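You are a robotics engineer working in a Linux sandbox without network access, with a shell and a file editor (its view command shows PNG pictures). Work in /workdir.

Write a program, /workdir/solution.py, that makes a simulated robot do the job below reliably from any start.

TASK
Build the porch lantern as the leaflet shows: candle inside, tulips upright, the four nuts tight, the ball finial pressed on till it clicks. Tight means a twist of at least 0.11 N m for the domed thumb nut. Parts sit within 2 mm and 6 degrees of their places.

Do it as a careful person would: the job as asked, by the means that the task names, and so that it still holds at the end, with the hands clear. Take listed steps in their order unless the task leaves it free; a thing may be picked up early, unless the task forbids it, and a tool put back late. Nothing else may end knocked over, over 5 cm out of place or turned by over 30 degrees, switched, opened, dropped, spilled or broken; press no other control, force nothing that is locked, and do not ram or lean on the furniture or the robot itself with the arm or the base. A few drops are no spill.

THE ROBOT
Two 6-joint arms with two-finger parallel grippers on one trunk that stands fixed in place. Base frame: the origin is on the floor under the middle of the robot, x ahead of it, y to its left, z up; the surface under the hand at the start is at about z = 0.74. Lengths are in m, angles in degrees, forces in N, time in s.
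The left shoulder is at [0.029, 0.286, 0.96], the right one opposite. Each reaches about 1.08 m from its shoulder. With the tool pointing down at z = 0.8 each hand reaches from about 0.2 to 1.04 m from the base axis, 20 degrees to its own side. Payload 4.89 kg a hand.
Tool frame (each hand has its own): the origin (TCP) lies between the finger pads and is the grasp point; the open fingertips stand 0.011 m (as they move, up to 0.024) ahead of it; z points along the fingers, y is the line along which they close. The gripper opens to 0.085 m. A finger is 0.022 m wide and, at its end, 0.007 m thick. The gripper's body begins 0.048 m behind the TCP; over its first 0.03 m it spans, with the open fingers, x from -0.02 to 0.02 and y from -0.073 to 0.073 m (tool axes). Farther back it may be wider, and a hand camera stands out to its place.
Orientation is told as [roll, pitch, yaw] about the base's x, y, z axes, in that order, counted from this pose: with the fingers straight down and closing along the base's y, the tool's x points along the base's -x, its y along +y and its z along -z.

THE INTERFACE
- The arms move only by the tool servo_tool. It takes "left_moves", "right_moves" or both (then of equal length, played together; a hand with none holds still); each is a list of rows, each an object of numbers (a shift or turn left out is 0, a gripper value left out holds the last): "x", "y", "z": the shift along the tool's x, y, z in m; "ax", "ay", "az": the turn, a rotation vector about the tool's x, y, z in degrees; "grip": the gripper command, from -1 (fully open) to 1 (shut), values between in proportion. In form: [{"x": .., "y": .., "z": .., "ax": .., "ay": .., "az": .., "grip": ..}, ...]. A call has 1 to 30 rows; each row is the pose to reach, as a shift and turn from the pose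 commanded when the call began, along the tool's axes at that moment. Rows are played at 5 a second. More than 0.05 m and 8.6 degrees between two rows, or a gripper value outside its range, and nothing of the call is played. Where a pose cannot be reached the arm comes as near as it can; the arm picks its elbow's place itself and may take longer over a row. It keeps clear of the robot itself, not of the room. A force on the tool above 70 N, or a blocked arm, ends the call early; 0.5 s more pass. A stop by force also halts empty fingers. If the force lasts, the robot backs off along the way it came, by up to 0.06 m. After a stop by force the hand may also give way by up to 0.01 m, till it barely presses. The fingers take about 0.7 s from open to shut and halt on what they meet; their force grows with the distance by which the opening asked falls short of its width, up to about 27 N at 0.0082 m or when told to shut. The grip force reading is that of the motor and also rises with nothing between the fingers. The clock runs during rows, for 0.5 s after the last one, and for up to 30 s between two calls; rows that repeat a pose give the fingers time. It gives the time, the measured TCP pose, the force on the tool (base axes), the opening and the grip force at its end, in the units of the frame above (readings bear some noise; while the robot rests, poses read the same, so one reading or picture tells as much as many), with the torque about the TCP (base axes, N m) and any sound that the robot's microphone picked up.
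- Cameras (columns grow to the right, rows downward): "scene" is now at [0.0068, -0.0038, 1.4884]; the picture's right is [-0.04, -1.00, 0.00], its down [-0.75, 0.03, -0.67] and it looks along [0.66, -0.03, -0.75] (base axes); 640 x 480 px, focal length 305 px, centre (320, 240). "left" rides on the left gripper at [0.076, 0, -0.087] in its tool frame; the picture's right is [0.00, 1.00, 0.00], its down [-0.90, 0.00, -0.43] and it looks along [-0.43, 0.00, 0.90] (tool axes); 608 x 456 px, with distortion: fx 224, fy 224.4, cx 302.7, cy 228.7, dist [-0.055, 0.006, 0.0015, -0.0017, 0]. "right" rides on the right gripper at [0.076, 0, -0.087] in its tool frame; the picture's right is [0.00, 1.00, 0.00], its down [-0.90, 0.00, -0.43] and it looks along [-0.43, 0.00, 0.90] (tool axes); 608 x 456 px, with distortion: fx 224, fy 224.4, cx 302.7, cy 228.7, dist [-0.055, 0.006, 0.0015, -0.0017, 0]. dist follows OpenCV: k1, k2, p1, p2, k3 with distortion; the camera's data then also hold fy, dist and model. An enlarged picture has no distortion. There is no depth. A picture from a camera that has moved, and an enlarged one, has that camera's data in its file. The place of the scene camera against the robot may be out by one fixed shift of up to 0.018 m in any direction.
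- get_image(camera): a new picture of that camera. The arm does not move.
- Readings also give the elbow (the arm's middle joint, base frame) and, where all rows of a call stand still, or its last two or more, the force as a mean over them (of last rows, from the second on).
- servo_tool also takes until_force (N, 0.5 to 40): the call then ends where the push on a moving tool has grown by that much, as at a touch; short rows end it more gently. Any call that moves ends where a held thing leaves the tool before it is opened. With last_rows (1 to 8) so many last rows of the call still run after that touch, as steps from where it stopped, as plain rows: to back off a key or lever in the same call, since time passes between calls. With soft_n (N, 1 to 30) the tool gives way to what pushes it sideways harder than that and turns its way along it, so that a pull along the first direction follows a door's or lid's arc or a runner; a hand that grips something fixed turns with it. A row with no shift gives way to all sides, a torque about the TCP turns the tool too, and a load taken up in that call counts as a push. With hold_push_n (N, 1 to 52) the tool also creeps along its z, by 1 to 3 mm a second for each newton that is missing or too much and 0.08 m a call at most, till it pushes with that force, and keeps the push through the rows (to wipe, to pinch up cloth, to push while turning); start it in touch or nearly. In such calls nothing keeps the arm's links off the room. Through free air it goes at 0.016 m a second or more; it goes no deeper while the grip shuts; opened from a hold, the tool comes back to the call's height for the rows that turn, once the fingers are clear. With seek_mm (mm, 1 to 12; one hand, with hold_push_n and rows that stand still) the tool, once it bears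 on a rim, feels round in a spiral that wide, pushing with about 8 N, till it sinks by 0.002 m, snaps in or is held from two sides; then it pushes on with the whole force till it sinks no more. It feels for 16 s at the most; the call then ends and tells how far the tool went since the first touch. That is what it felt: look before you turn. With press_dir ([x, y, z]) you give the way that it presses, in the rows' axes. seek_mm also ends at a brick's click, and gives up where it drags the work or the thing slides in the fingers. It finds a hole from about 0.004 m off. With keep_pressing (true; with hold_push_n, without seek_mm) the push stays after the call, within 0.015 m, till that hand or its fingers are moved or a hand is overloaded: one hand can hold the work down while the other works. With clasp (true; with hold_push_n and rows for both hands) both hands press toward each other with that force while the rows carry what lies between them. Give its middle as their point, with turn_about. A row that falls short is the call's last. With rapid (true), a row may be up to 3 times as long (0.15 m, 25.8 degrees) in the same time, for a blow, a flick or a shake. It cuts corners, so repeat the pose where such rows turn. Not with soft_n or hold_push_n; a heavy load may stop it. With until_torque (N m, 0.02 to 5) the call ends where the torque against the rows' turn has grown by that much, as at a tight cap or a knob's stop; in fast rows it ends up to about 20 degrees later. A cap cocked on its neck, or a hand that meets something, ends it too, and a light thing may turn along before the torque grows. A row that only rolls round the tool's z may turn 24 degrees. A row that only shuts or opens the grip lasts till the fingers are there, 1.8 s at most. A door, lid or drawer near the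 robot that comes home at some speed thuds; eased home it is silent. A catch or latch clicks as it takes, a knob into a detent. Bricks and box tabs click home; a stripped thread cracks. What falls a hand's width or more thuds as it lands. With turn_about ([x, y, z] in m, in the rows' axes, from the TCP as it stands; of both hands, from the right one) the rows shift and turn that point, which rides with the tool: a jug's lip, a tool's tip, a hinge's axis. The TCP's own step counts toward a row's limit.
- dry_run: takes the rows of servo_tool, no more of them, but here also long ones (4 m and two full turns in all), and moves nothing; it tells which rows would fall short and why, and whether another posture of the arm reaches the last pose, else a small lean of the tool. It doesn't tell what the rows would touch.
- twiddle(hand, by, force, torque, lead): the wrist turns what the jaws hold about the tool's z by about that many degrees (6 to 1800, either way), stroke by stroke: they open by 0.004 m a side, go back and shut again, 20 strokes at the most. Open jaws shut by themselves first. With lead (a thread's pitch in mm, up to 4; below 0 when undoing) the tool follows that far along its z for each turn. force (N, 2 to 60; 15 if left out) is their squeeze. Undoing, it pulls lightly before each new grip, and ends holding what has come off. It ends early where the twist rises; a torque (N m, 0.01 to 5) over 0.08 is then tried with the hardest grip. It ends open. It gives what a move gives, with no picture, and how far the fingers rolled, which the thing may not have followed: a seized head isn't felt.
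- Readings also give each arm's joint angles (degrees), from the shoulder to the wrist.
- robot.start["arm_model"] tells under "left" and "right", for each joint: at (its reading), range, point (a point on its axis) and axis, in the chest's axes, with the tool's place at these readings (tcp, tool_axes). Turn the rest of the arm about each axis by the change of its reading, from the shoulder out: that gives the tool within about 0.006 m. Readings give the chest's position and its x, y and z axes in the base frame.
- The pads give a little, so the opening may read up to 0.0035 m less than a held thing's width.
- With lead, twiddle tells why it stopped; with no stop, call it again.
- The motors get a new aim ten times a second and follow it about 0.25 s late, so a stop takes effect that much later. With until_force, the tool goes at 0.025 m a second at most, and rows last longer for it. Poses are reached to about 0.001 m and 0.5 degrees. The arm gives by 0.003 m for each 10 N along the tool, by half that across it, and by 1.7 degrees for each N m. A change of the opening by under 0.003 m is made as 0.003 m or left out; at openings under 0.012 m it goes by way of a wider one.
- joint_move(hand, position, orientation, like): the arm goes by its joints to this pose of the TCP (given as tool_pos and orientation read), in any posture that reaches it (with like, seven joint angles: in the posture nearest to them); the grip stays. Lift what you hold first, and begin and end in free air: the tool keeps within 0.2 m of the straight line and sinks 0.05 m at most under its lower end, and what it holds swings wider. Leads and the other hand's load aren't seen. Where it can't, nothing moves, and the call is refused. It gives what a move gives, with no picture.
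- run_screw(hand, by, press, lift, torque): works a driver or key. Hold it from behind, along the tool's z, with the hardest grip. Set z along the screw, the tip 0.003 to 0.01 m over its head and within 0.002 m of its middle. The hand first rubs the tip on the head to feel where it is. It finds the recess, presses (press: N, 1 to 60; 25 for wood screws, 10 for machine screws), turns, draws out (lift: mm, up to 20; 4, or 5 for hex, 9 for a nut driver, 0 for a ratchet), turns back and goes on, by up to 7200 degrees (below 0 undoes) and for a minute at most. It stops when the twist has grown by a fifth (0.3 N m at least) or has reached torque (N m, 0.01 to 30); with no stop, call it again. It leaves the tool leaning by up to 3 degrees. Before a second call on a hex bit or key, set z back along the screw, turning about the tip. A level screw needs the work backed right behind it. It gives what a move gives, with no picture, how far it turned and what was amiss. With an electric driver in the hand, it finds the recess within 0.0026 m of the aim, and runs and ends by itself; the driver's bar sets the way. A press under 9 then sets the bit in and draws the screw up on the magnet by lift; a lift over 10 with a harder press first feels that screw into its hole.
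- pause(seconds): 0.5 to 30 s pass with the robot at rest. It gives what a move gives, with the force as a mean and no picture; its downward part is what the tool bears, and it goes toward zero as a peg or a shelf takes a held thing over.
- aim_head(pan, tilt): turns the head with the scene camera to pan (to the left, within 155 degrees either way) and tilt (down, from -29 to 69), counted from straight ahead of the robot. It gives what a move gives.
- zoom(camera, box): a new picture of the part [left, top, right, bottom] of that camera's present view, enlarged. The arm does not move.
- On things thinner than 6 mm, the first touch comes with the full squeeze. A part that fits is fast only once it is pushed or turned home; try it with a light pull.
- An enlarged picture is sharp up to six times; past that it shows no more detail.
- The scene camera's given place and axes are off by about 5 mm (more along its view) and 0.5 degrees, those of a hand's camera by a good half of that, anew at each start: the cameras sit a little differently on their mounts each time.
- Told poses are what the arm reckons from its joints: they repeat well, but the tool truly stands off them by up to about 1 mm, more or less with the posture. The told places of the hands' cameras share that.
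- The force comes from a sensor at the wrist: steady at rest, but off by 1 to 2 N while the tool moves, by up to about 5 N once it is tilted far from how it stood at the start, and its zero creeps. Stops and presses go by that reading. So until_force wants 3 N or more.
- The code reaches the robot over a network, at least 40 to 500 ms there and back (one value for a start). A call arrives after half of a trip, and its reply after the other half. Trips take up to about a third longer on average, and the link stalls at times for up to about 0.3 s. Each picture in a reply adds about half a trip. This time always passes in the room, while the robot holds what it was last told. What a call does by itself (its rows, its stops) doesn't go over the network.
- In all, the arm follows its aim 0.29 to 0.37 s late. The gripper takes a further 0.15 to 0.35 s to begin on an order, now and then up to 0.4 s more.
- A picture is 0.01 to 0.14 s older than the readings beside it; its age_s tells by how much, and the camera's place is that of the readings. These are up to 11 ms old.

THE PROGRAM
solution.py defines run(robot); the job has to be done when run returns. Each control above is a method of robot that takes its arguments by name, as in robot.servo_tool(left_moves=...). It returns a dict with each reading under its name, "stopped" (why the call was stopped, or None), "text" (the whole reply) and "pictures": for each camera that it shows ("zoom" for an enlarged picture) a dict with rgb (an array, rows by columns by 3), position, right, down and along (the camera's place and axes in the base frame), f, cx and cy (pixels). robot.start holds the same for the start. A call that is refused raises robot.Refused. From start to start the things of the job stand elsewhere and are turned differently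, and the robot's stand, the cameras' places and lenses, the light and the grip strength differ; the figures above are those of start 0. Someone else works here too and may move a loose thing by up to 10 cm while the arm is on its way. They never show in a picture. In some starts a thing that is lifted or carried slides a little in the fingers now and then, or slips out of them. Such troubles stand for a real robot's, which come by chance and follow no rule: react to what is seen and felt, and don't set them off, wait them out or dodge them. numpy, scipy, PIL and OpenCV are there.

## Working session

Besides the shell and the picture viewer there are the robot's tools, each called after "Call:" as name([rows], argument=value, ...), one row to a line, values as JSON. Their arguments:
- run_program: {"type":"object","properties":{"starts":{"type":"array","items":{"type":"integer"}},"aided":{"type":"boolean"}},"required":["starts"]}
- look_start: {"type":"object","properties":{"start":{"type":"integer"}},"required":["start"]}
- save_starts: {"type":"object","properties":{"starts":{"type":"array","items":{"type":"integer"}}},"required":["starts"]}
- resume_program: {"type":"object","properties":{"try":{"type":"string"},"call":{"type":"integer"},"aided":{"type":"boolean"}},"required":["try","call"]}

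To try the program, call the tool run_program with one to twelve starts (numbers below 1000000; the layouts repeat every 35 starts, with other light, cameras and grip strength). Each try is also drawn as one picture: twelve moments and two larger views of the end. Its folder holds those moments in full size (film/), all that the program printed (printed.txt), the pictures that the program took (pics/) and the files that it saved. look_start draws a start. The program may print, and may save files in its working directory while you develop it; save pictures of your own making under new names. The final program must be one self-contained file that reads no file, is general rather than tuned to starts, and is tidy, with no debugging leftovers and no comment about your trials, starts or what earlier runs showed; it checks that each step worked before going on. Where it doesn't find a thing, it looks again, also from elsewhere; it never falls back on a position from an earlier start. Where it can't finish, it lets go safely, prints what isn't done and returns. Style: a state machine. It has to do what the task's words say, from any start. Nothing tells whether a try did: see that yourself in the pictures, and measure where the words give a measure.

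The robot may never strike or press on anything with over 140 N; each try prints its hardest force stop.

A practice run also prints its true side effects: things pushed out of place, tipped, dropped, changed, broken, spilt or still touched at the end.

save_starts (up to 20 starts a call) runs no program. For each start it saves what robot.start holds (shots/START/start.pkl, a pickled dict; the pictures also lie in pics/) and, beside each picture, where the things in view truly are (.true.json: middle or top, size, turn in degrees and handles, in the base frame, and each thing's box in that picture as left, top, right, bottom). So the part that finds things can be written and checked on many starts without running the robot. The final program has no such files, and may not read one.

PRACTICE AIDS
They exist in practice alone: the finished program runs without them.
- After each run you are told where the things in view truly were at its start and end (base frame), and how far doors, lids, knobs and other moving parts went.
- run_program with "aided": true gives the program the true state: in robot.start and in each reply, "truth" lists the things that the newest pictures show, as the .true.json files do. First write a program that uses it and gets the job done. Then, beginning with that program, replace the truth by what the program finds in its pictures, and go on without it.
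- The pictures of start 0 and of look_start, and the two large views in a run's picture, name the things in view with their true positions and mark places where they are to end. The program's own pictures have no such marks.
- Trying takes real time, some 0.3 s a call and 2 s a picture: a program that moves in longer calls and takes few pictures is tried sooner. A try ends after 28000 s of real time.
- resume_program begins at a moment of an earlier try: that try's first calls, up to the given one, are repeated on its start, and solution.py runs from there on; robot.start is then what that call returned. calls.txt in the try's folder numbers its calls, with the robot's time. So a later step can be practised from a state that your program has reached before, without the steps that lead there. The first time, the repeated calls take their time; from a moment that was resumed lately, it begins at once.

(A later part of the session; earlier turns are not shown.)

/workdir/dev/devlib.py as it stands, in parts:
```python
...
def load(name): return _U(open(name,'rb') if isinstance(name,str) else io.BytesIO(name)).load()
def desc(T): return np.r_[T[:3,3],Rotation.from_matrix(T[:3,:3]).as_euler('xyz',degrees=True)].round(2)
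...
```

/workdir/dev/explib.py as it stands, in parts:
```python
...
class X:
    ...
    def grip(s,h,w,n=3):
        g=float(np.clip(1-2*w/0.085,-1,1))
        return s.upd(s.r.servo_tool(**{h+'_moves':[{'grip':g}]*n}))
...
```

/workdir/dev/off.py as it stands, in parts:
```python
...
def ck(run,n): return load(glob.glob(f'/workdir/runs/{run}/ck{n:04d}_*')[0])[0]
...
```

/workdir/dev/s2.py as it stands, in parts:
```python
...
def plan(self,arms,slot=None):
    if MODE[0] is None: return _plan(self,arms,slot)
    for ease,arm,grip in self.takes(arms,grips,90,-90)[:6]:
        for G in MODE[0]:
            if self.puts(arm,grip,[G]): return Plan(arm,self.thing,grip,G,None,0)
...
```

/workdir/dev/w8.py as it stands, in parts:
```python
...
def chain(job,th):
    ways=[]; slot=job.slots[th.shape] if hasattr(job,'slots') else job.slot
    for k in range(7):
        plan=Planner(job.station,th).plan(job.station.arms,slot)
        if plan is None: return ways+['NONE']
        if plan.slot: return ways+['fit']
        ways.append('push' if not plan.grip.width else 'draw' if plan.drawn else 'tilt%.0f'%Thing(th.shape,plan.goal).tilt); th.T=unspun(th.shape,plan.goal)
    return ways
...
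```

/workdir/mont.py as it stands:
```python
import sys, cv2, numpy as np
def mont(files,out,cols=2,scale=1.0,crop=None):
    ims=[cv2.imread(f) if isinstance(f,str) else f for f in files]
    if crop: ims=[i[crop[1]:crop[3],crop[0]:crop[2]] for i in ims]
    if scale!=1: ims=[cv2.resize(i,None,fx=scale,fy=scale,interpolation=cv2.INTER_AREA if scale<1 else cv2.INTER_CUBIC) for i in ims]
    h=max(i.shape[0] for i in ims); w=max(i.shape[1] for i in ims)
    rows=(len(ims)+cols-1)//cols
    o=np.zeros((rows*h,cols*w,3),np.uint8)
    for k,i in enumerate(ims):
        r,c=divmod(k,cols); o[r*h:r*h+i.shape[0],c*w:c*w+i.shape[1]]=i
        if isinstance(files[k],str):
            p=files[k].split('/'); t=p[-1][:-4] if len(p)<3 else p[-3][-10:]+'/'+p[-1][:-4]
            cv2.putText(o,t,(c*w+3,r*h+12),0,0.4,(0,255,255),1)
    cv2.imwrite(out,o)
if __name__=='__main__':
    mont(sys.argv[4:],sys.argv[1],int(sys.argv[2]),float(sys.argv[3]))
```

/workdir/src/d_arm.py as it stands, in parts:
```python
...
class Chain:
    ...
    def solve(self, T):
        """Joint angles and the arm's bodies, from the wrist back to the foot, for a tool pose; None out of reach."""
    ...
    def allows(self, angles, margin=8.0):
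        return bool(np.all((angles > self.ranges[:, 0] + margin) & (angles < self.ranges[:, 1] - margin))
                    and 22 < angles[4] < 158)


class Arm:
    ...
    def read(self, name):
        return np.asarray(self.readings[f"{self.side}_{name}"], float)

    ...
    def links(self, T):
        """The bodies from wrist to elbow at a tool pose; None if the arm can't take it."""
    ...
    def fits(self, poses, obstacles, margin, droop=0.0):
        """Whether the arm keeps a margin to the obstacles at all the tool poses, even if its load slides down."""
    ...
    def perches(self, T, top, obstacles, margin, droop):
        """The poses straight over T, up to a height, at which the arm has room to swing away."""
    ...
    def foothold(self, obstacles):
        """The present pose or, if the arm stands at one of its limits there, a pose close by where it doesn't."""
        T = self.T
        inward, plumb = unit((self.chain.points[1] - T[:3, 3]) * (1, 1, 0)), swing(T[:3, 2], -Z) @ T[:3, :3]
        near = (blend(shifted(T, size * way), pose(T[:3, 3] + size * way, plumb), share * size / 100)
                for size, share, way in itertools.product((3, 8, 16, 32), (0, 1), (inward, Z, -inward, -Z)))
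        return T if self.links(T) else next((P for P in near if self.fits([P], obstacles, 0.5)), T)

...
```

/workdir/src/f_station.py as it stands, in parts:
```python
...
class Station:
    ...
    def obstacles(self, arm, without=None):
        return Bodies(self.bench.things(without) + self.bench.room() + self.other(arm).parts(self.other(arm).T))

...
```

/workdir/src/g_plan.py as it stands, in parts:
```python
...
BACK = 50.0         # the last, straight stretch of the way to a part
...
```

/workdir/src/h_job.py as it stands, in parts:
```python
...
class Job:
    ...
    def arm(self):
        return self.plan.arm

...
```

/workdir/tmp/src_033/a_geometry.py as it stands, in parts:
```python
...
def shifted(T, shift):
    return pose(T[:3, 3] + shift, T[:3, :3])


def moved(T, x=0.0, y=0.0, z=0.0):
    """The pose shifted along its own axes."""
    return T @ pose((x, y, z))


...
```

Call:
run_program(starts=[150,151,153,156,158,159,162,163,164,166], aided=true)

```text
start 150: the program ran to its end; ended at 2313 s after 694 calls; force stops 0; side effects: none; picture: runs/041_start150/film.png
truly, at the start (base frame, m): lantern base middle [0.412, -0.035, 0.828], turned -14.0 degrees; candle holder middle [0.335, -0.349, 0.758], turned 148.0 degrees; battery candle middle [0.249, -0.107, 0.78], turned -71.0 degrees; grooved corner post middle [0.394, 0.069, 0.809], turned -91.0 degrees; tulip panel middle [0.364, -0.211, 0.807], turned -91.0 degrees; grooved corner post middle [0.474, 0.067, 0.809], turned -91.0 degrees; tulip panel middle [0.409, -0.211, 0.807], turned -91.0 degrees; grooved corner post middle [0.395, 0.129, 0.809], turned -1.0 degrees; tulip panel middle [0.454, -0.212, 0.807], turned -91.0 degrees; grooved corner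 post middle [0.475, 0.127, 0.809], turned -1.0 degrees; tulip panel middle [0.499, -0.213, 0.807], turned -91.0 degrees; lantern top frame middle [0.473, 0.242, 0.766], turned -91.0 degrees; lantern roof middle [0.551, -0.424, 0.779], turned 135.0 degrees; domed thumb nut middle [0.298, 0.2, 0.756], turned -85.0 degrees; domed thumb nut middle [0.257, 0.084, 0.756], turned -16.0 degrees; domed thumb nut middle [0.35, 0.27, 0.756], turned -172.0 degrees
truly, at the end (base frame, m): lantern base middle [0.411, -0.036, 0.828], turned -15.0 degrees; candle holder middle [0.411, -0.036, 0.776], turned 118.0 degrees; grooved corner post middle [0.473, -0.001, 0.827], turned 164.0 degrees; tulip panel middle [0.46, -0.05, 0.828], turned -105.0 degrees; grooved corner post middle [0.35, -0.071, 0.827], turned -15.0 degrees; tulip panel middle [0.425, 0.013, 0.828], turned 165.0 degrees; grooved corner post middle [0.447, -0.098, 0.827], turned 74.0 degrees; tulip panel middle [0.399, -0.084, 0.828], turned 165.0 degrees; grooved corner post middle [0.377, 0.025, 0.827], turned -105.0 degrees; tulip panel middle [0.364, -0.023, 0.828], turned -105.0 degrees; lantern top frame middle [0.411, -0.036, 0.892], turned -105.0 degrees; lantern roof middle [0.412, -0.037, 0.92], turned 165.0 degrees; domed thumb nut middle [0.35, -0.071, 0.907], turned -103.0 degrees; domed thumb nut middle [0.447, -0.098, 0.907], turned -162.0 degrees; domed thumb nut middle [0.473, -0.001, 0.907], turned -26.0 degrees; domed thumb nut middle [0.376, 0.025, 0.907], turned 58.0 degrees
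carry: the right arm stopped in row 14 (right hand): the held thing left the tool; the commanded pose is now the measured one
carry: the right arm stopped in row 6 (right hand): the held thing left the tool; the commanded pose is now the measured one
approach: no clear way for the left arm
approach: no clear way for the left arm
the lantern is built

start 151: the program ran to its end; ended at 1988 s after 587 calls; force stops 0; side effects: none; picture: runs/041_start151/film.png
truly, at the start (base frame, m): lantern base middle [0.713, 0.027, 0.828], turned -162.0 degrees; candle holder middle [0.641, -0.241, 0.758], turned 27.0 degrees; battery candle middle [0.564, 0.057, 0.78], turned 64.0 degrees; grooved corner post middle [0.689, 0.161, 0.809], turned -91.0 degrees; tulip panel middle [0.661, -0.119, 0.807], turned -91.0 degrees; grooved corner post middle [0.769, 0.16, 0.809], turned -91.0 degrees; tulip panel middle [0.706, -0.12, 0.807], turned -91.0 degrees; grooved corner post middle [0.69, 0.221, 0.809], turned -1.0 degrees; tulip panel middle [0.751, -0.12, 0.807], turned -91.0 degrees; grooved corner post middle [0.77, 0.22, 0.809], turned -1.0 degrees; tulip panel middle [0.796, -0.121, 0.807], turned -91.0 degrees; lantern top frame middle [0.766, 0.335, 0.766], turned -91.0 degrees; lantern roof middle [0.848, -0.33, 0.779], turned 1.0 degrees; domed thumb nut middle [0.614, -0.191, 0.756], turned -94.0 degrees; domed thumb nut middle [0.638, 0.215, 0.756], turned 37.0 degrees; domed thumb nut middle [0.545, 0.176, 0.756], turned 140.0 degrees
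truly, at the end (base frame, m): lantern base middle [0.715, 0.029, 0.828], turned -164.0 degrees; candle holder middle [0.715, 0.028, 0.776], turned 40.0 degrees; battery candle middle [0.715, 0.029, 0.801], turned 95.0 degrees; grooved corner post middle [0.75, 0.09, 0.827], turned -164.0 degrees; tulip panel middle [0.764, 0.042, 0.828], turned -74.0 degrees; grooved corner post middle [0.654, 0.063, 0.827], turned -74.0 degrees; tulip panel middle [0.729, -0.019, 0.828], turned -164.0 degrees; grooved corner post middle [0.777, -0.006, 0.827], turned 106.0 degrees; tulip panel middle [0.702, 0.077, 0.828], turned -164.0 degrees; grooved corner post middle [0.681, -0.033, 0.827], turned 15.0 degrees; tulip panel middle [0.668, 0.015, 0.828], turned -74.0 degrees; lantern top frame middle [0.715, 0.029, 0.892], turned -74.0 degrees; lantern roof middle [0.716, 0.029, 0.92], turned 16.0 degrees; domed thumb nut middle [0.653, 0.063, 0.907], turned 28.0 degrees; domed thumb nut middle [0.749, 0.091, 0.907], turned -17.0 degrees; domed thumb nut middle [0.777, -0.006, 0.907], turned -30.0 degrees
approach: the holder is not where it was
the lantern is built

start 153: the program ran to its end; ended at 2073 s after 653 calls; force stops 0; side effects: none; picture: runs/041_start153/film.png
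truly, at the start (base frame, m): lantern base middle [0.421, -0.051, 0.828], turned -114.0 degrees; candle holder middle [0.402, -0.434, 0.757], turned 3.0 degrees; battery candle middle [0.278, -0.267, 0.78], turned -5.0 degrees; grooved corner post middle [0.396, 0.07, 0.809], turned -91.0 degrees; tulip panel middle [0.367, -0.209, 0.807], turned -91.0 degrees; grooved corner post middle [0.476, 0.069, 0.809], turned -91.0 degrees; tulip panel middle [0.412, -0.21, 0.807], turned -91.0 degrees; grooved corner post middle [0.396, 0.13, 0.809], turned -1.0 degrees; tulip panel middle [0.457, -0.211, 0.807], turned -91.0 degrees; grooved corner post middle [0.476, 0.129, 0.809], turned -1.0 degrees; tulip panel middle [0.502, -0.211, 0.807], turned -91.0 degrees; lantern top frame middle [0.473, 0.244, 0.766], turned -91.0 degrees; lantern roof middle [0.533, -0.423, 0.78], turned 33.0 degrees; domed thumb nut middle [0.282, 0.038, 0.756], turned 73.0 degrees; domed thumb nut middle [0.246, 0.203, 0.756], turned 24.0 degrees; domed thumb nut middle [0.344, 0.185, 0.756], turned 60.0 degrees
truly, at the end (base frame, m): lantern base middle [0.419, -0.051, 0.828], turned -114.0 degrees; candle holder middle [0.419, -0.052, 0.776], turned 97.0 degrees; grooved corner post middle [0.485, -0.026, 0.827], turned 156.0 degrees; tulip panel middle [0.465, -0.072, 0.828], turned -114.0 degrees; grooved corner post middle [0.394, 0.015, 0.827], turned -114.0 degrees; tulip panel middle [0.44, -0.005, 0.828], turned 155.0 degrees; grooved corner post middle [0.444, -0.118, 0.827], turned 66.0 degrees; tulip panel middle [0.398, -0.097, 0.828], turned 156.0 degrees; grooved corner post middle [0.353, -0.077, 0.827], turned -24.0 degrees; tulip panel middle [0.373, -0.031,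 0.828], turned -114.0 degrees; lantern top frame middle [0.419, -0.052, 0.892], turned -114.0 degrees; lantern roof middle [0.42, -0.051, 0.92], turned 66.0 degrees; domed thumb nut middle [0.394, 0.015, 0.907], turned 21.0 degrees; domed thumb nut middle [0.353, -0.076, 0.907], turned -21.0 degrees; domed thumb nut middle [0.444, -0.118, 0.907], turned -114.0 degrees; domed thumb nut middle [0.486, -0.026, 0.907], turned -134.0 degrees
the lantern is built

start 156: the program ran to its end; ended at 45 s after 19 calls; force stops 0; side effects: none; picture: runs/041_start156/film.png
truly, at the start (base frame, m): lantern base middle [0.452, 0.073, 0.828], turned 148.0 degrees; candle holder middle [0.43, -0.316, 0.755], turned -112.0 degrees; battery candle middle [0.278, -0.214, 0.78], turned -10.0 degrees; grooved corner post middle [0.384, 0.192, 0.809], turned -88.0 degrees; tulip panel middle [0.369, -0.089, 0.807], turned -88.0 degrees; grooved corner post middle [0.464, 0.195, 0.809], turned -88.0 degrees; tulip panel middle [0.414, -0.087, 0.807], turned -88.0 degrees; grooved corner post middle [0.382, 0.252, 0.809], turned 2.0 degrees; tulip panel middle [0.459, -0.086, 0.807], turned -88.0 degrees; grooved corner post middle [0.462, 0.255, 0.809], turned 2.0 degrees; tulip panel middle [0.504, -0.084, 0.807], turned -88.0 degrees; lantern top frame middle [0.453, 0.37, 0.766], turned -88.0 degrees; lantern roof middle [0.511, -0.284, 0.78], turned 91.0 degrees; domed thumb nut middle [0.314, -0.151, 0.756], turned -94.0 degrees; domed thumb nut middle [0.521, 0.235, 0.756], turned 22.0 degrees; domed thumb nut middle [0.329, 0.254, 0.756], turned -157.0 degrees
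truly, at the end (base frame, m): lantern base middle [0.452, 0.073, 0.828], turned 148.0 degrees; candle holder middle [0.43, -0.316, 0.755], turned -112.0 degrees; battery candle middle [0.278, -0.214, 0.78], turned -10.0 degrees; grooved corner post middle [0.384, 0.192, 0.809], turned -88.0 degrees; tulip panel middle [0.369, -0.089, 0.807], turned -88.0 degrees; grooved corner post middle [0.464, 0.195, 0.809], turned -88.0 degrees; tulip panel middle [0.414, -0.087, 0.807], turned -88.0 degrees; grooved corner post middle [0.382, 0.252, 0.809], turned 2.0 degrees; tulip panel middle [0.459, -0.086, 0.807], turned -88.0 degrees; grooved corner post middle [0.462, 0.255, 0.809], turned 2.0 degrees; tulip panel middle [0.504, -0.084, 0.807], turned -88.0 degrees; lantern top frame middle [0.453, 0.37, 0.766], turned -88.0 degrees; lantern roof middle [0.511, -0.284, 0.78], turned 91.0 degrees; domed thumb nut middle [0.314, -0.151, 0.756], turned -94.0 degrees; domed thumb nut middle [0.521, 0.235, 0.756], turned 22.0 degrees; domed thumb nut middle [0.329, 0.254, 0.756], turned -157.0 degrees
survey: no clear way for the left arm
survey: no clear way for the left arm
survey: no clear way for the left arm
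survey: no clear way for the left arm
survey: no clear way for the left arm
survey: no clear way for the left arm
survey: no clear way for the left arm
survey: no clear way for the left arm
survey: no clear way for the left arm
survey: no clear way for the left arm
survey: no clear way for the left arm
survey: no clear way for the left arm
survey: no clear way for the left arm
survey: no clear way for the left arm
survey: no clear way for the left arm
survey: no clear way for the left arm
finish: no clear way for the left arm
not done: holder, candle, post, post, post, post, panel, panel, panel, panel, frame, nut, nut, nut, nut, roof, finial

start 158: the program ran to its end; ended at 2240 s after 643 calls; force stops 0; side effects: none; picture: runs/041_start158/film.png
truly, at the start (base frame, m): lantern base middle [0.614, 0.121, 0.828], turned -78.0 degrees; candle holder middle [0.468, -0.177, 0.758], turned -108.0 degrees; battery candle middle [0.398, -0.121, 0.78], turned 102.0 degrees; grooved corner post middle [0.545, 0.23, 0.809], turned -90.0 degrees; tulip panel middle [0.52, -0.05, 0.807], turned -90.0 degrees; grooved corner post middle [0.625, 0.23, 0.809], turned -90.0 degrees; tulip panel middle [0.565, -0.05, 0.807], turned -90.0 degrees; grooved corner post middle [0.545, 0.29, 0.809], turned 0.0 degrees; tulip panel middle [0.61, -0.05, 0.807], turned -90.0 degrees; grooved corner post middle [0.625, 0.29, 0.809], turned 0.0 degrees; tulip panel middle [0.655, -0.05, 0.807], turned -90.0 degrees; lantern top frame middle [0.62, 0.405, 0.766], turned -90.0 degrees; lantern roof middle [0.572, -0.282, 0.779], turned -173.0 degrees; domed thumb nut middle [0.38, 0.286, 0.748], turned 85.0 degrees; domed thumb nut middle [0.453, 0.405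, 0.756], turned -100.0 degrees; domed thumb nut middle [0.403, 0.413, 0.756], turned -113.0 degrees
truly, at the end (base frame, m): lantern base middle [0.611, 0.121, 0.828], turned -80.0 degrees; candle holder middle [0.61, 0.121, 0.776], turned -104.0 degrees; battery candle middle [0.611, 0.121, 0.801], turned 100.0 degrees; grooved corner post middle [0.553, 0.161, 0.827], turned -79.0 degrees; tulip panel middle [0.66, 0.13, 0.828], turned -79.0 degrees; grooved corner post middle [0.651, 0.179, 0.827], turned -170.0 degrees; tulip panel middle [0.62, 0.072, 0.828], turned -169.0 degrees; grooved corner post middle [0.669, 0.081, 0.827], turned 100.0 degrees; tulip panel middle [0.602, 0.17, 0.828], turned -170.0 degrees; grooved corner post middle [0.571, 0.063, 0.827], turned 10.0 degrees; tulip panel middle [0.562, 0.112, 0.828], turned -80.0 degrees; lantern top frame middle [0.61, 0.121, 0.892], turned -80.0 degrees; lantern roof middle [0.611, 0.121, 0.92], turned -170.0 degrees; domed thumb nut middle [0.553, 0.161, 0.907], turned -65.0 degrees; domed thumb nut middle [0.571, 0.063, 0.907], turned -64.0 degrees; domed thumb nut middle [0.651, 0.179, 0.907], turned -102.0 degrees
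approach: the nut is not where it was
lift: the left arm stopped in row 4 (left hand): the held thing left the tool; the commanded pose is now the measured one
the lantern is built

start 159: the program ran to its end; ended at 2283 s after 629 calls; force stops 0; side effects: none; picture: runs/041_start159/film.png
truly, at the start (base frame, m): lantern base middle [0.41, 0.065, 0.828], turned 90.0 degrees; candle holder middle [0.478, -0.317, 0.758], turned 120.0 degrees; battery candle middle [0.217, -0.078, 0.775], turned 41.0 degrees; grooved corner post middle [0.395, 0.18, 0.809], turned -90.0 degrees; tulip panel middle [0.37, -0.1, 0.807], turned -90.0 degrees; grooved corner post middle [0.475, 0.18, 0.809], turned -90.0 degrees; tulip panel middle [0.415, -0.1, 0.807], turned -90.0 degrees; grooved corner post middle [0.395, 0.24, 0.809], turned 0.0 degrees; tulip panel middle [0.46, -0.1, 0.807], turned -90.0 degrees; grooved corner post middle [0.475, 0.24, 0.809], turned 0.0 degrees; tulip panel middle [0.505, -0.1, 0.807], turned -90.0 degrees; lantern top frame middle [0.47, 0.355, 0.766], turned -90.0 degrees; lantern roof middle [0.345, -0.288, 0.78], turned -13.0 degrees; domed thumb nut middle [0.298, 0.372, 0.756], turned -39.0 degrees; domed thumb nut middle [0.269, 0.176, 0.756], turned 148.0 degrees; domed thumb nut middle [0.53, 0.157, 0.756], turned -126.0 degrees
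truly, at the end (base frame, m): lantern base middle [0.41, 0.066, 0.828], turned 89.0 degrees; candle holder middle [0.41, 0.067, 0.776], turned 134.0 degrees; grooved corner post middle [0.461, 0.115, 0.827], turned -180.0 degrees; tulip panel middle [0.46, 0.066, 0.828], turned -91.0 degrees; grooved corner post middle [0.359, 0.017, 0.827], turned -2.0 degrees; tulip panel middle [0.411, 0.116, 0.828], turned 179.0 degrees; grooved corner post middle [0.459, 0.015, 0.827], turned 88.0 degrees; tulip panel middle [0.409, 0.017, 0.828], turned 179.0 degrees; grooved corner post middle [0.361, 0.117, 0.827], turned -91.0 degrees; tulip panel middle [0.36, 0.067, 0.828], turned -91.0 degrees; lantern top frame middle [0.41, 0.067, 0.892], turned -91.0 degrees; lantern roof middle [0.41, 0.067, 0.92], turned -1.0 degrees; domed thumb nut middle [0.459, 0.016, 0.907], turned -112.0 degrees; domed thumb nut middle [0.361, 0.117, 0.907], turned -77.0 degrees; domed thumb nut middle [0.461, 0.116, 0.907], turned 25.0 degrees; domed thumb nut middle [0.359, 0.017, 0.907], turned -45.0 degrees
lift: the left arm stopped in row 4 (left hand): the held thing left the tool; the commanded pose is now the measured one
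the lantern is built

start 162: the program ran to its end; ended at 2115 s after 617 calls; force stops 0; side effects: none; picture: runs/041_start162/film.png
truly, at the start (base frame, m): lantern base middle [0.554, -0.05, 0.828], turned 180.0 degrees; candle holder middle [0.497, -0.33, 0.758], turned 162.0 degrees; battery candle middle [0.42, 0.026, 0.776], turned 110.0 degrees; grooved corner post middle [0.595, 0.08, 0.809], turned -90.0 degrees; tulip panel middle [0.57, -0.2, 0.807], turned -90.0 degrees; grooved corner post middle [0.675, 0.08, 0.809], turned -90.0 degrees; tulip panel middle [0.615, -0.2, 0.807], turned -90.0 degrees; grooved corner post middle [0.595, 0.14, 0.809], turned 0.0 degrees; tulip panel middle [0.66, -0.2, 0.807], turned -90.0 degrees; grooved corner post middle [0.675, 0.14, 0.809], turned 0.0 degrees; tulip panel middle [0.705, -0.2, 0.807], turned -90.0 degrees; lantern top frame middle [0.67, 0.255, 0.766], turned -90.0 degrees; lantern roof middle [0.758, -0.362, 0.779], turned -41.0 degrees; domed thumb nut middle [0.538, -0.245, 0.756], turned -53.0 degrees; domed thumb nut middle [0.669, 0.018, 0.756], turned 45.0 degrees; domed thumb nut middle [0.548, 0.136, 0.756], turned 80.0 degrees
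truly, at the end (base frame, m): lantern base middle [0.553, -0.05, 0.828], turned -179.0 degrees; candle holder middle [0.552, -0.05, 0.776], turned 179.0 degrees; battery candle middle [0.552, -0.051, 0.801], turned 126.0 degrees; grooved corner post middle [0.602, 0.0, 0.827], turned -180.0 degrees; tulip panel middle [0.602, -0.05, 0.828], turned -89.0 degrees; grooved corner post middle [0.502, -0.001, 0.827], turned -90.0 degrees; tulip panel middle [0.551, 0.0, 0.828], turned -180.0 degrees; grooved corner post middle [0.603, -0.1, 0.827], turned 90.0 degrees; tulip panel middle [0.553, -0.1, 0.828], turned -179.0 degrees; grooved corner post middle [0.503, -0.101, 0.827], turned 1.0 degrees; tulip panel middle [0.502, -0.051, 0.828], turned -89.0 degrees; lantern top frame middle [0.552, -0.05, 0.892], turned -89.0 degrees; lantern roof middle [0.552, -0.05, 0.92], turned 1.0 degrees; domed thumb nut middle [0.503, -0.101, 0.907], turned -29.0 degrees; domed thumb nut middle [0.502, -0.001, 0.907], turned -15.0 degrees; domed thumb nut middle [0.602, 0.0, 0.907], turned -9.0 degrees
the lantern is built

start 163: the program ran to its end; ended at 2360 s after 670 calls; force stops 0; side effects: none; picture: runs/041_start163/film.png
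truly, at the start (base frame, m): lantern base middle [0.361, 0.052, 0.828], turned -80.0 degrees; candle holder middle [0.438, -0.264, 0.758], turned -22.0 degrees; battery candle middle [0.25, -0.213, 0.78], turned -90.0 degrees; grooved corner post middle [0.395, 0.18, 0.809], turned -90.0 degrees; tulip panel middle [0.37, -0.1, 0.807], turned -90.0 degrees; grooved corner post middle [0.475, 0.18, 0.809], turned -90.0 degrees; tulip panel middle [0.415, -0.1, 0.807], turned -90.0 degrees; grooved corner post middle [0.395, 0.24, 0.809], turned 0.0 degrees; tulip panel middle [0.46, -0.1, 0.807], turned -90.0 degrees; grooved corner post middle [0.475, 0.24, 0.809], turned 0.0 degrees; tulip panel middle [0.505, -0.1, 0.807], turned -90.0 degrees; lantern top frame middle [0.47, 0.355, 0.766], turned -90.0 degrees; lantern roof middle [0.526, -0.315, 0.78], turned -169.0 degrees; domed thumb nut middle [0.247, 0.15, 0.756], turned -40.0 degrees; domed thumb nut middle [0.298, 0.266, 0.756], turned -23.0 degrees; domed thumb nut middle [0.362, 0.417, 0.756], turned -131.0 degrees
truly, at the end (base frame, m): lantern base middle [0.361, 0.055, 0.828], turned -82.0 degrees; candle holder middle [0.361, 0.055, 0.776], turned 1.0 degrees; grooved corner post middle [0.404, 0.112, 0.827], turned -172.0 degrees; tulip panel middle [0.411, 0.062, 0.828], turned -82.0 degrees; grooved corner post middle [0.305, 0.098, 0.827], turned -83.0 degrees; tulip panel middle [0.368, 0.006, 0.828], turned -172.0 degrees; grooved corner post middle [0.418, 0.013, 0.827], turned 98.0 degrees; tulip panel middle [0.354, 0.104, 0.828], turned -172.0 degrees; grooved corner post middle [0.318, -0.001, 0.827], turned 8.0 degrees; tulip panel middle [0.311, 0.048, 0.828], turned -82.0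 degrees; lantern top frame middle [0.36, 0.055, 0.892], turned -82.0 degrees; lantern roof middle [0.361, 0.055, 0.92], turned -82.0 degrees; domed thumb nut middle [0.417, 0.012, 0.907], turned 7.0 degrees; domed thumb nut middle [0.404, 0.111, 0.907], turned -25.0 degrees; domed thumb nut middle [0.318, -0.001, 0.907], turned -69.0 degrees; domed thumb nut middle [0.304, 0.098, 0.907], turned -159.0 degrees
the lantern is built

start 164: the program ran to its end; ended at 2037 s after 587 calls; force stops 0; side effects: none; picture: runs/041_start164/film.png
truly, at the start (base frame, m): lantern base middle [0.442, 0.038, 0.828], turned -112.0 degrees; candle holder middle [0.382, -0.331, 0.758], turned 179.0 degrees; battery candle middle [0.304, -0.153, 0.78], turned 139.0 degrees; grooved corner post middle [0.447, 0.159, 0.809], turned -91.0 degrees; tulip panel middle [0.416, -0.121, 0.807], turned -91.0 degrees; grooved corner post middle [0.527, 0.157, 0.809], turned -91.0 degrees; tulip panel middle [0.461, -0.122, 0.807], turned -91.0 degrees; grooved corner post middle [0.448, 0.219, 0.809], turned -1.0 degrees; tulip panel middle [0.506, -0.123, 0.807], turned -91.0 degrees; grooved corner post middle [0.528, 0.217, 0.809], turned -1.0 degrees; tulip panel middle [0.551, -0.123, 0.807], turned -91.0 degrees; lantern top frame middle [0.526, 0.332, 0.766], turned -91.0 degrees; lantern roof middle [0.57, -0.321, 0.78], turned -151.0 degrees; domed thumb nut middle [0.322, -0.026, 0.756], turned 27.0 degrees; domed thumb nut middle [0.334, 0.332, 0.756], turned 46.0 degrees; domed thumb nut middle [0.319, 0.205, 0.756], turned -159.0 degrees
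truly, at the end (base frame, m): lantern base middle [0.441, 0.039, 0.828], turned -112.0 degrees; grooved corner post middle [0.506, 0.067, 0.827], turned 158.0 degrees; tulip panel middle [0.487, 0.02, 0.828], turned -112.0 degrees; grooved corner post middle [0.413, 0.104, 0.827], turned -112.0 degrees; tulip panel middle [0.46, 0.086, 0.828], turned 159.0 degrees; grooved corner post middle [0.469, -0.026, 0.827], turned 67.0 degrees; tulip panel middle [0.423, -0.007, 0.828], turned 158.0 degrees; grooved corner post middle [0.376, 0.011, 0.827], turned -21.0 degrees; tulip panel middle [0.394, 0.058, 0.828], turned -112.0 degrees; lantern top frame middle [0.441, 0.039, 0.892], turned -112.0 degrees; lantern roof middle [0.441, 0.04, 0.92], turned -112.0 degrees; domed thumb nut middle [0.506, 0.067, 0.907], turned 85.0 degrees; domed thumb nut middle [0.413, 0.104, 0.907], turned -66.0 degrees; domed thumb nut middle [0.376, 0.011, 0.907], turned -68.0 degrees; domed thumb nut middle [0.469, -0.026, 0.907], turned -35.0 degrees; ball finial middle [0.441, 0.04, 0.958], turned -50.0 degrees
the lantern is built

start 166: the program ran to its end; ended at 2159 s after 598 calls; force stops 0; side effects: none; picture: runs/041_start166/film.png
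truly, at the start (base frame, m): lantern base middle [0.309, 0.054, 0.828], turned 170.0 degrees; candle holder middle [0.424, -0.309, 0.758], turned 78.0 degrees; battery candle middle [0.328, -0.218, 0.78], turned -72.0 degrees; grooved corner post middle [0.395, 0.18, 0.809], turned -90.0 degrees; tulip panel middle [0.37, -0.1, 0.807], turned -90.0 degrees; grooved corner post middle [0.475, 0.18, 0.809], turned -90.0 degrees; tulip panel middle [0.415, -0.1, 0.807], turned -90.0 degrees; grooved corner post middle [0.395, 0.24, 0.809], turned 0.0 degrees; tulip panel middle [0.46, -0.1, 0.807], turned -90.0 degrees; grooved corner post middle [0.475, 0.24, 0.809], turned 0.0 degrees; tulip panel middle [0.505, -0.1, 0.807], turned -90.0 degrees; lantern top frame middle [0.47, 0.355, 0.766], turned -90.0 degrees; lantern roof middle [0.541, -0.246, 0.78], turned 169.0 degrees; domed thumb nut middle [0.445, 0.13, 0.756], turned -136.0 degrees; domed thumb nut middle [0.514, 0.159, 0.756], turned -80.0 degrees; domed thumb nut middle [0.266, 0.181, 0.756], turned 159.0 degrees
truly, at the end (base frame, m): lantern base middle [0.307, 0.051, 0.828], turned 170.0 degrees; candle holder middle [0.307, 0.051, 0.776], turned 142.0 degrees; battery candle middle [0.308, 0.051, 0.801], turned -22.0 degrees; grooved corner post middle [0.366, 0.091, 0.827], turned 170.0 degrees; tulip panel middle [0.357, 0.042, 0.828], turned -101.0 degrees; grooved corner post middle [0.268, 0.109, 0.827], turned -101.0 degrees; tulip panel middle [0.317, 0.1, 0.828], turned 170.0 degrees; grooved corner post middle [0.347, -0.008, 0.827], turned 80.0 degrees; tulip panel middle [0.298, 0.001, 0.828], turned 169.0 degrees; grooved corner post middle [0.249, 0.011, 0.827], turned -10.0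 degrees; tulip panel middle [0.258, 0.06, 0.828], turned -100.0 degrees; lantern top frame middle [0.307, 0.051, 0.892], turned -100.0 degrees; lantern roof middle [0.308, 0.051, 0.92], turned 170.0 degrees; domed thumb nut middle [0.267, 0.109, 0.907], turned -69.0 degrees; domed thumb nut middle [0.249, 0.011, 0.907], turned 33.0 degrees; domed thumb nut middle [0.347, -0.007, 0.907], turned -41.0 degrees
the lantern is built
```

```bash
cd /workdir; head -30 runs/041_start156/log.txt | cut -c1-220; ls runs/041_start156; cat runs/041_start156/calls.txt | tr '\n' ';'; echo; grep -n -B8 -A8 "no clear way" runs/041_start150/log.txt | cut -c1-220; grep -c "FELL SHORT" runs/041*/log.txt
```

```text
 [0 t=0 k0] survey  
  . leaflet [213.55  70.29   1.27   0.05   0.23   4.84] 0.58 0.9
  . leaflet [213.55  70.76   0.32   0.19   1.05   4.78] 0.67 0.82
  . cast left [ 0.    6.85 -2.16]
  . FELL SHORT False [ 449.9   73.4 1001.3 -179.6   -0.2  -39.8] [ 480.4   154.28  982.01 -180.    -25.   -110.  ]
  . FELL SHORT False [ 449.9   73.4 1001.3 -179.6   -0.2  -39.8] [ 444.05  210.22 1005.   -163.93  -29.65 -117.42]
  . FELL SHORT False [ 449.9   73.4 1001.3 -179.6   -0.2  -39.8] [ 450.77   72.87 1001.22 -180.      0.   -110.  ]
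  . FELL SHORT False [ 449.9   73.4 1001.3 -179.6   -0.2  -39.8] [ 402.39  115.84 1037.7  -166.01   -5.47 -110.67]
  . FELL SHORT False [ 449.9   73.4 1001.3 -179.6   -0.2  -39.8] [ 374.14  140.94  973.76 -151.78  -10.61 -112.68]
  . calibrated left [ 1.91  3.51 -2.09  0.13 -0.22  0.09] [452.32  73.33 748.68  -0.08   0.04  57.83] 8 8
  . FELL SHORT False [ 449.9   73.4 1001.3 -179.6   -0.2  -39.8] [ 458.93  181.11 1038.68 -180.      0.   -178.38]
  . FELL SHORT False [ 449.9   73.4 1001.3 -179.6   -0.2  -39.8] [ 447.97  208.77 1038.68 -180.      0.   -138.38]
  . FELL SHORT False [ 449.9   73.4 1001.3 -179.6   -0.2  -39.8] [ 449.55  152.87 1038.68  180.      0.    141.62]
  . FELL SHORT False [ 449.9   73.4 1001.3 -179.6   -0.2  -39.8] [ 414.22  223.36 1038.68  180.      0.    -88.38]
  . FELL SHORT False [ 449.9   73.4 1001.3 -179.6   -0.2  -39.8] [ 416.69  136.39 1038.68  180.      0.     91.62]
  . FELL SHORT False [ 449.9   73.4 1001.3 -179.6   -0.2  -39.8] [ 395.74  223.8  1037.95 -171.12   12.14 -177.43]
  . FELL SHORT False [ 449.9   73.4 1001.3 -179.6   -0.2  -39.8] [ 385.47  250.99 1031.59 -165.45    3.67 -137.91]
  . FELL SHORT False [ 449.9   73.4 1001.3 -179.6   -0.2  -39.8] [ 386.13  195.71 1040.03  178.84   14.96  141.47]
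  . FELL SHORT False [ 449.9   73.4 1001.3 -179.6   -0.2  -39.8] [ 352.74  264.89 1022.24 -167.72   -8.68  -89.31]
  . FELL SHORT False [ 449.9   73.4 1001.3 -179.6   -0.2  -39.8] [ 353.77  178.89 1035.37  167.72    8.68   90.69]
  . FELL SHORT False [ 449.9   73.4 1001.3 -179.6   -0.2  -39.8] [ 334.86  264.93 1017.5  -161.4    23.97 -174.39]
  . FELL SHORT False [ 449.9   73.4 1001.3 -179.6   -0.2  -39.8] [ 324.59  237.29 1021.52  177.5    29.91  140.96]
  . FELL SHORT False [ 449.9   73.4 1001.3 -179.6   -0.2  -39.8] [ 293.72  219.46 1012.51  154.87   16.95   87.82]
  . FELL SHORT False [ 449.9   73.4 1001.3 -179.6   -0.2  -39.8] [ 539.36  126.78 1009.11  168.02  -16.13 -176.67]
  . FELL SHORT False [ 449.9   73.4 1001.3 -179.6   -0.2  -39.8] [ 529.62  153.61 1017.51  160.58   -4.86 -137.54]
  . FELL SHORT False [ 449.9   73.4 1001.3 -179.6   -0.2  -39.8] [ 529.58   98.81 1006.36 -178.42  -19.94  141.35]
  . FELL SHORT False [ 449.9   73.4 1001.3 -179.6   -0.2  -39.8] [ 497.67  166.98 1029.87  163.53   11.5   -90.05]
  . FELL SHORT False [ 449.9   73.4 1001.3 -179.6   -0.2  -39.8] [ 497.61   81.73 1012.52 -163.53  -11.5    89.95]
  . FELL SHORT False [ 449.9   73.4 1001.3 -179.6   -0.2  -39.8] [ 393.71  364.33 1038.68 -180.      0.   -178.38]
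  . FELL SHORT False [ 449.9   73.4 1001.3 -179.6   -0.2  -39.8] [ 382.75  391.99 1038.68 -180.      0.   -138.38]
calls.txt
ck0019_recover.pkl
film
film.png
k000.pkl
k000_leaflet.jpg
k001.pkl
k001_leaflet.jpg
k002.pkl
k002_leaflet.jpg
k003.pkl
k003_leaflet.jpg
k004.pkl
k004_leaflet.jpg
k005.pkl
k005_leaflet.jpg
k006.pkl
k006_leaflet.jpg
k007.pkl
k007_leaflet.jpg
k008.pkl
k008_leaflet.jpg
k009.pkl
k009_leaflet.jpg
k010.pkl
k010_leaflet.jpg
k011.pkl
k011_leaflet.jpg
k012.pkl
k012_leaflet.jpg
k013.pkl
k013_leaflet.jpg
k014.pkl
k014_leaflet.jpg
k015.pkl
k015_leaflet.jpg
k016.pkl
k016_leaflet.jpg
log.txt
pics
printed.txt
solution.py
1 5.6 s servo_tool;2 8.4 s servo_tool;3 8.5 s zoom;4 13.6 s servo_tool;5 13.7 s zoom;6 17.9 s servo_tool;7 18.0 s zoom;8 22.4 s servo_tool;9 22.6 s zoom;10 26.9 s servo_tool;11 27.0 s zoom;12 31.4 s servo_tool;13 31.6 s zoom;14 35.8 s servo_tool;15 35.9 s zoom;16 40.3 s servo_tool;17 40.5 s zoom;18 44.9 s servo_tool;19 45.0 s zoom;
639-  . down 2.19 [ 1.6 -1.9 -0.2]
640- [656 t=2191 k196] leave finial left
641- [658 t=2194 k196] choose finial left
642- [658 t=2194 k196] locate finial left
643-  . measure finial [ 268.49 -227.8   747.88    0.01   -0.01  180.  ] 0.81 1.0 53
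644- [660 t=2200 k197] approach finial left
645-  . plan fit [  0.     0.    33.78 180.     0.   -60.  ] [ 268.49 -227.8   781.66 -179.99    0.01  120.  ] 10.12
646-  . FELL SHORT False [ 265.3 -233.4  994.7 -180.     0.  -120.9] [ 268.5  -227.79  831.66 -179.99    0.01  120.  ]
647:# approach: no clear way for the left arm
648-  . 
649- [660 t=2200 k197] recover finial left
650-  . verify finial [ 268.49 -227.8   762.2 ] 0.82 1.0 36
651-  . lantern [0.22 0.52 0.04 0.01 0.01 0.09] 0.76 0.79 368
652- [664 t=2219 k198] choose finial 
653- [664 t=2219 k198] locate finial left
654-  . measure finial [ 268.74 -227.67  747.88    0.01   -0.01  179.98] 0.79 1.0 52
655- [668 t=2232 k199] approach finial left
656-  . plan fit [  0.     0.    33.78 180.     0.   -30.  ] [ 268.75 -227.66  781.66 -179.99    0.    149.98] 9.88
657-  . FELL SHORT False [ 265.6 -231.6  994.7 -180.    -0.1 -121.5] [ 268.75 -227.65  831.66 -179.99    0.    149.98]
658:# approach: no clear way for the left arm
659-  . 
660- [668 t=2232 k199] recover finial left
661-  . verify finial [ 268.74 -227.67  762.2 ] 0.85 1.0 36
662-  . lantern [ 0.11 -0.12  0.04  0.01  0.01  0.06] 0.75 0.79 369
663- [671 t=2251 k200] choose finial 
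664- [671 t=2251 k200] locate finial left
665-  . measure finial [ 268.56 -227.67  747.88    0.01   -0.01  179.98] 0.8 1.0 52
666- [674 t=2262 k201] approach finial left
runs/041_start150/log.txt:2
runs/041_start151/log.txt:0
runs/041_start153/log.txt:0
runs/041_start156/log.txt:53
runs/041_start158/log.txt:0
runs/041_start159/log.txt:0
runs/041_start162/log.txt:0
runs/041_start163/log.txt:0
runs/041_start164/log.txt:0
runs/041_start166/log.txt:0
```

View /workdir/runs/041_start156/film.png

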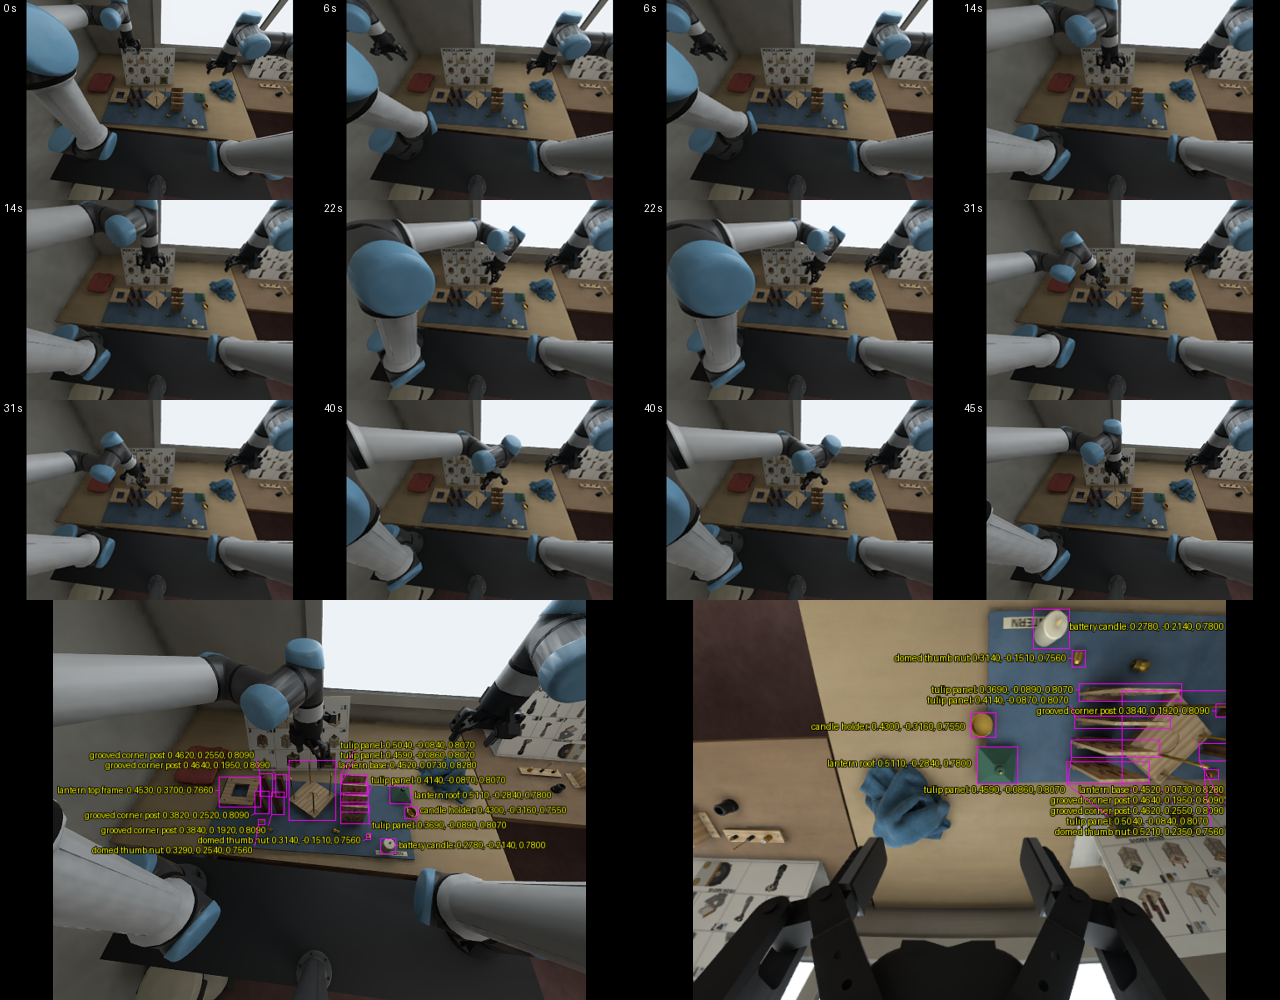

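```bash
cd /workdir; cat > dev/z3.py <<'EOF'
exec(open("/workdir/dev/off.py").read())
job=ck('041_start156',19); st=job.station; arm=st.arms[0]
print(arm.readings['left_joint angles'], arm.chain.ranges)
T=arm.T; ang,links=arm.chain.solve(T); print(ang, arm.chain.allows(ang), arm.links(T) is not None)
ob=st.obstacles(arm)
for m in (14,6,2,.5): print(m,arm.fits([T],ob,m))
print(desc(arm.foothold(ob)))
print([len(arm.perches(T,1300,ob,m,0)) for m in (14,6,2)], desc(arm.home),[len(arm.perches(arm.home,1400,ob,m,0)) for m in (14,6,2)])
job=load(glob.glob('/workdir/runs/041_start150/ck0660_recover*')[0])[0]; st=job.station; arm=st.arms[0]
T=arm.T; ang,links=arm.chain.solve(T); print(ang, arm.chain.allows(ang), arm.links(T) is not None)
ob=st.obstacles(arm); G=moved(job.plan.thing.T@job.plan.grip.T,z=-BACK); print(arm.chain.solve(G)[0])
for m in (14,6,2,.5): print(m,arm.fits([T],ob,m),arm.fits([G],ob,m))
print([len(arm.perches(T,1255,ob,m,0)) for m in (14,6,2)],[len(arm.perches(G,1255,ob,m,0)) for m in (14,6,2)])
for r in range(0,300,15):
    P=shifted(G,r*Z); print(r,arm.chain.solve(P)[0],arm.links(P) is not None,arm.fits([P],ob,2))
EOF
cd dev; OMP_NUM_THREADS=1 python3 z3.py
```

```text
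[26.9, 5.1, 0.0, 105.9, 111.3, 90.3, 167.1] [[-170.  170.]
 [ -95.  112.]
 [   2.  164.]
 [ -66.  273.]
 [-170.  170.]
 [-175.  175.]]
[ 26.92   5.05 105.95 111.28  90.34 167.12] False False
14 False
6 False
2 False
0.5 False
[ 449.9   73.4 1001.3 -179.6   -0.2  -39.8]
[0, 0, 0] [ 480.    533.92 1078.99  180.      0.    180.  ] [22, 22, 22]
[ 61.28  27.07  77.95 105.03  90.   120.35] True True
[ 60.8   36.04  89.87 125.92  89.99   0.78]
14 True False
6 True False
2 True False
0.5 True False
[18, 18, 18] [18, 20, 20]
0 [ 60.8   36.04  89.87 125.92  89.99   0.78] True False
15 [ 60.8   34.88  89.25 124.13  89.99   0.78] True False
30 [ 60.8   33.77  88.55 122.32  89.99   0.78] True False
45 [ 60.8   32.72  87.77 120.49  89.99   0.78] True False
60 [ 60.8   31.72  86.91 118.63  89.99   0.78] True False
75 [ 60.8   30.78  85.97 116.75  89.99   0.78] True False
90 [ 60.8   29.89  84.95 114.85  89.99   0.78] True False
105 [ 60.8   29.07  83.86 112.93  89.99   0.78] True False
120 [ 60.8   28.31  82.68 111.    89.99   0.78] True False
135 [ 60.8   27.61  81.43 109.04  89.99   0.78] True True
150 [ 60.8   26.97  80.09 107.07  89.99   0.78] True True
165 [ 60.8   26.41  78.66 105.08  89.99   0.78] True True
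180 [ 60.8   25.9   77.15 103.06  89.99   0.78] True True
195 [ 60.8   25.47  75.56 101.03  89.99   0.78] True True
210 [60.8  25.1  73.86 98.97 89.99  0.78] True True
225 [60.8  24.81 72.08 96.9  89.99  0.78] True True
240 [60.8  24.6  70.19 94.79 89.99  0.78] True True
255 [60.8  24.46 68.2  92.66 89.99  0.78] True True
270 [60.8  24.4  66.09 90.49 89.99  0.78] True True
285 [60.8  24.42 63.86 88.29 89.99  0.78] True True
```

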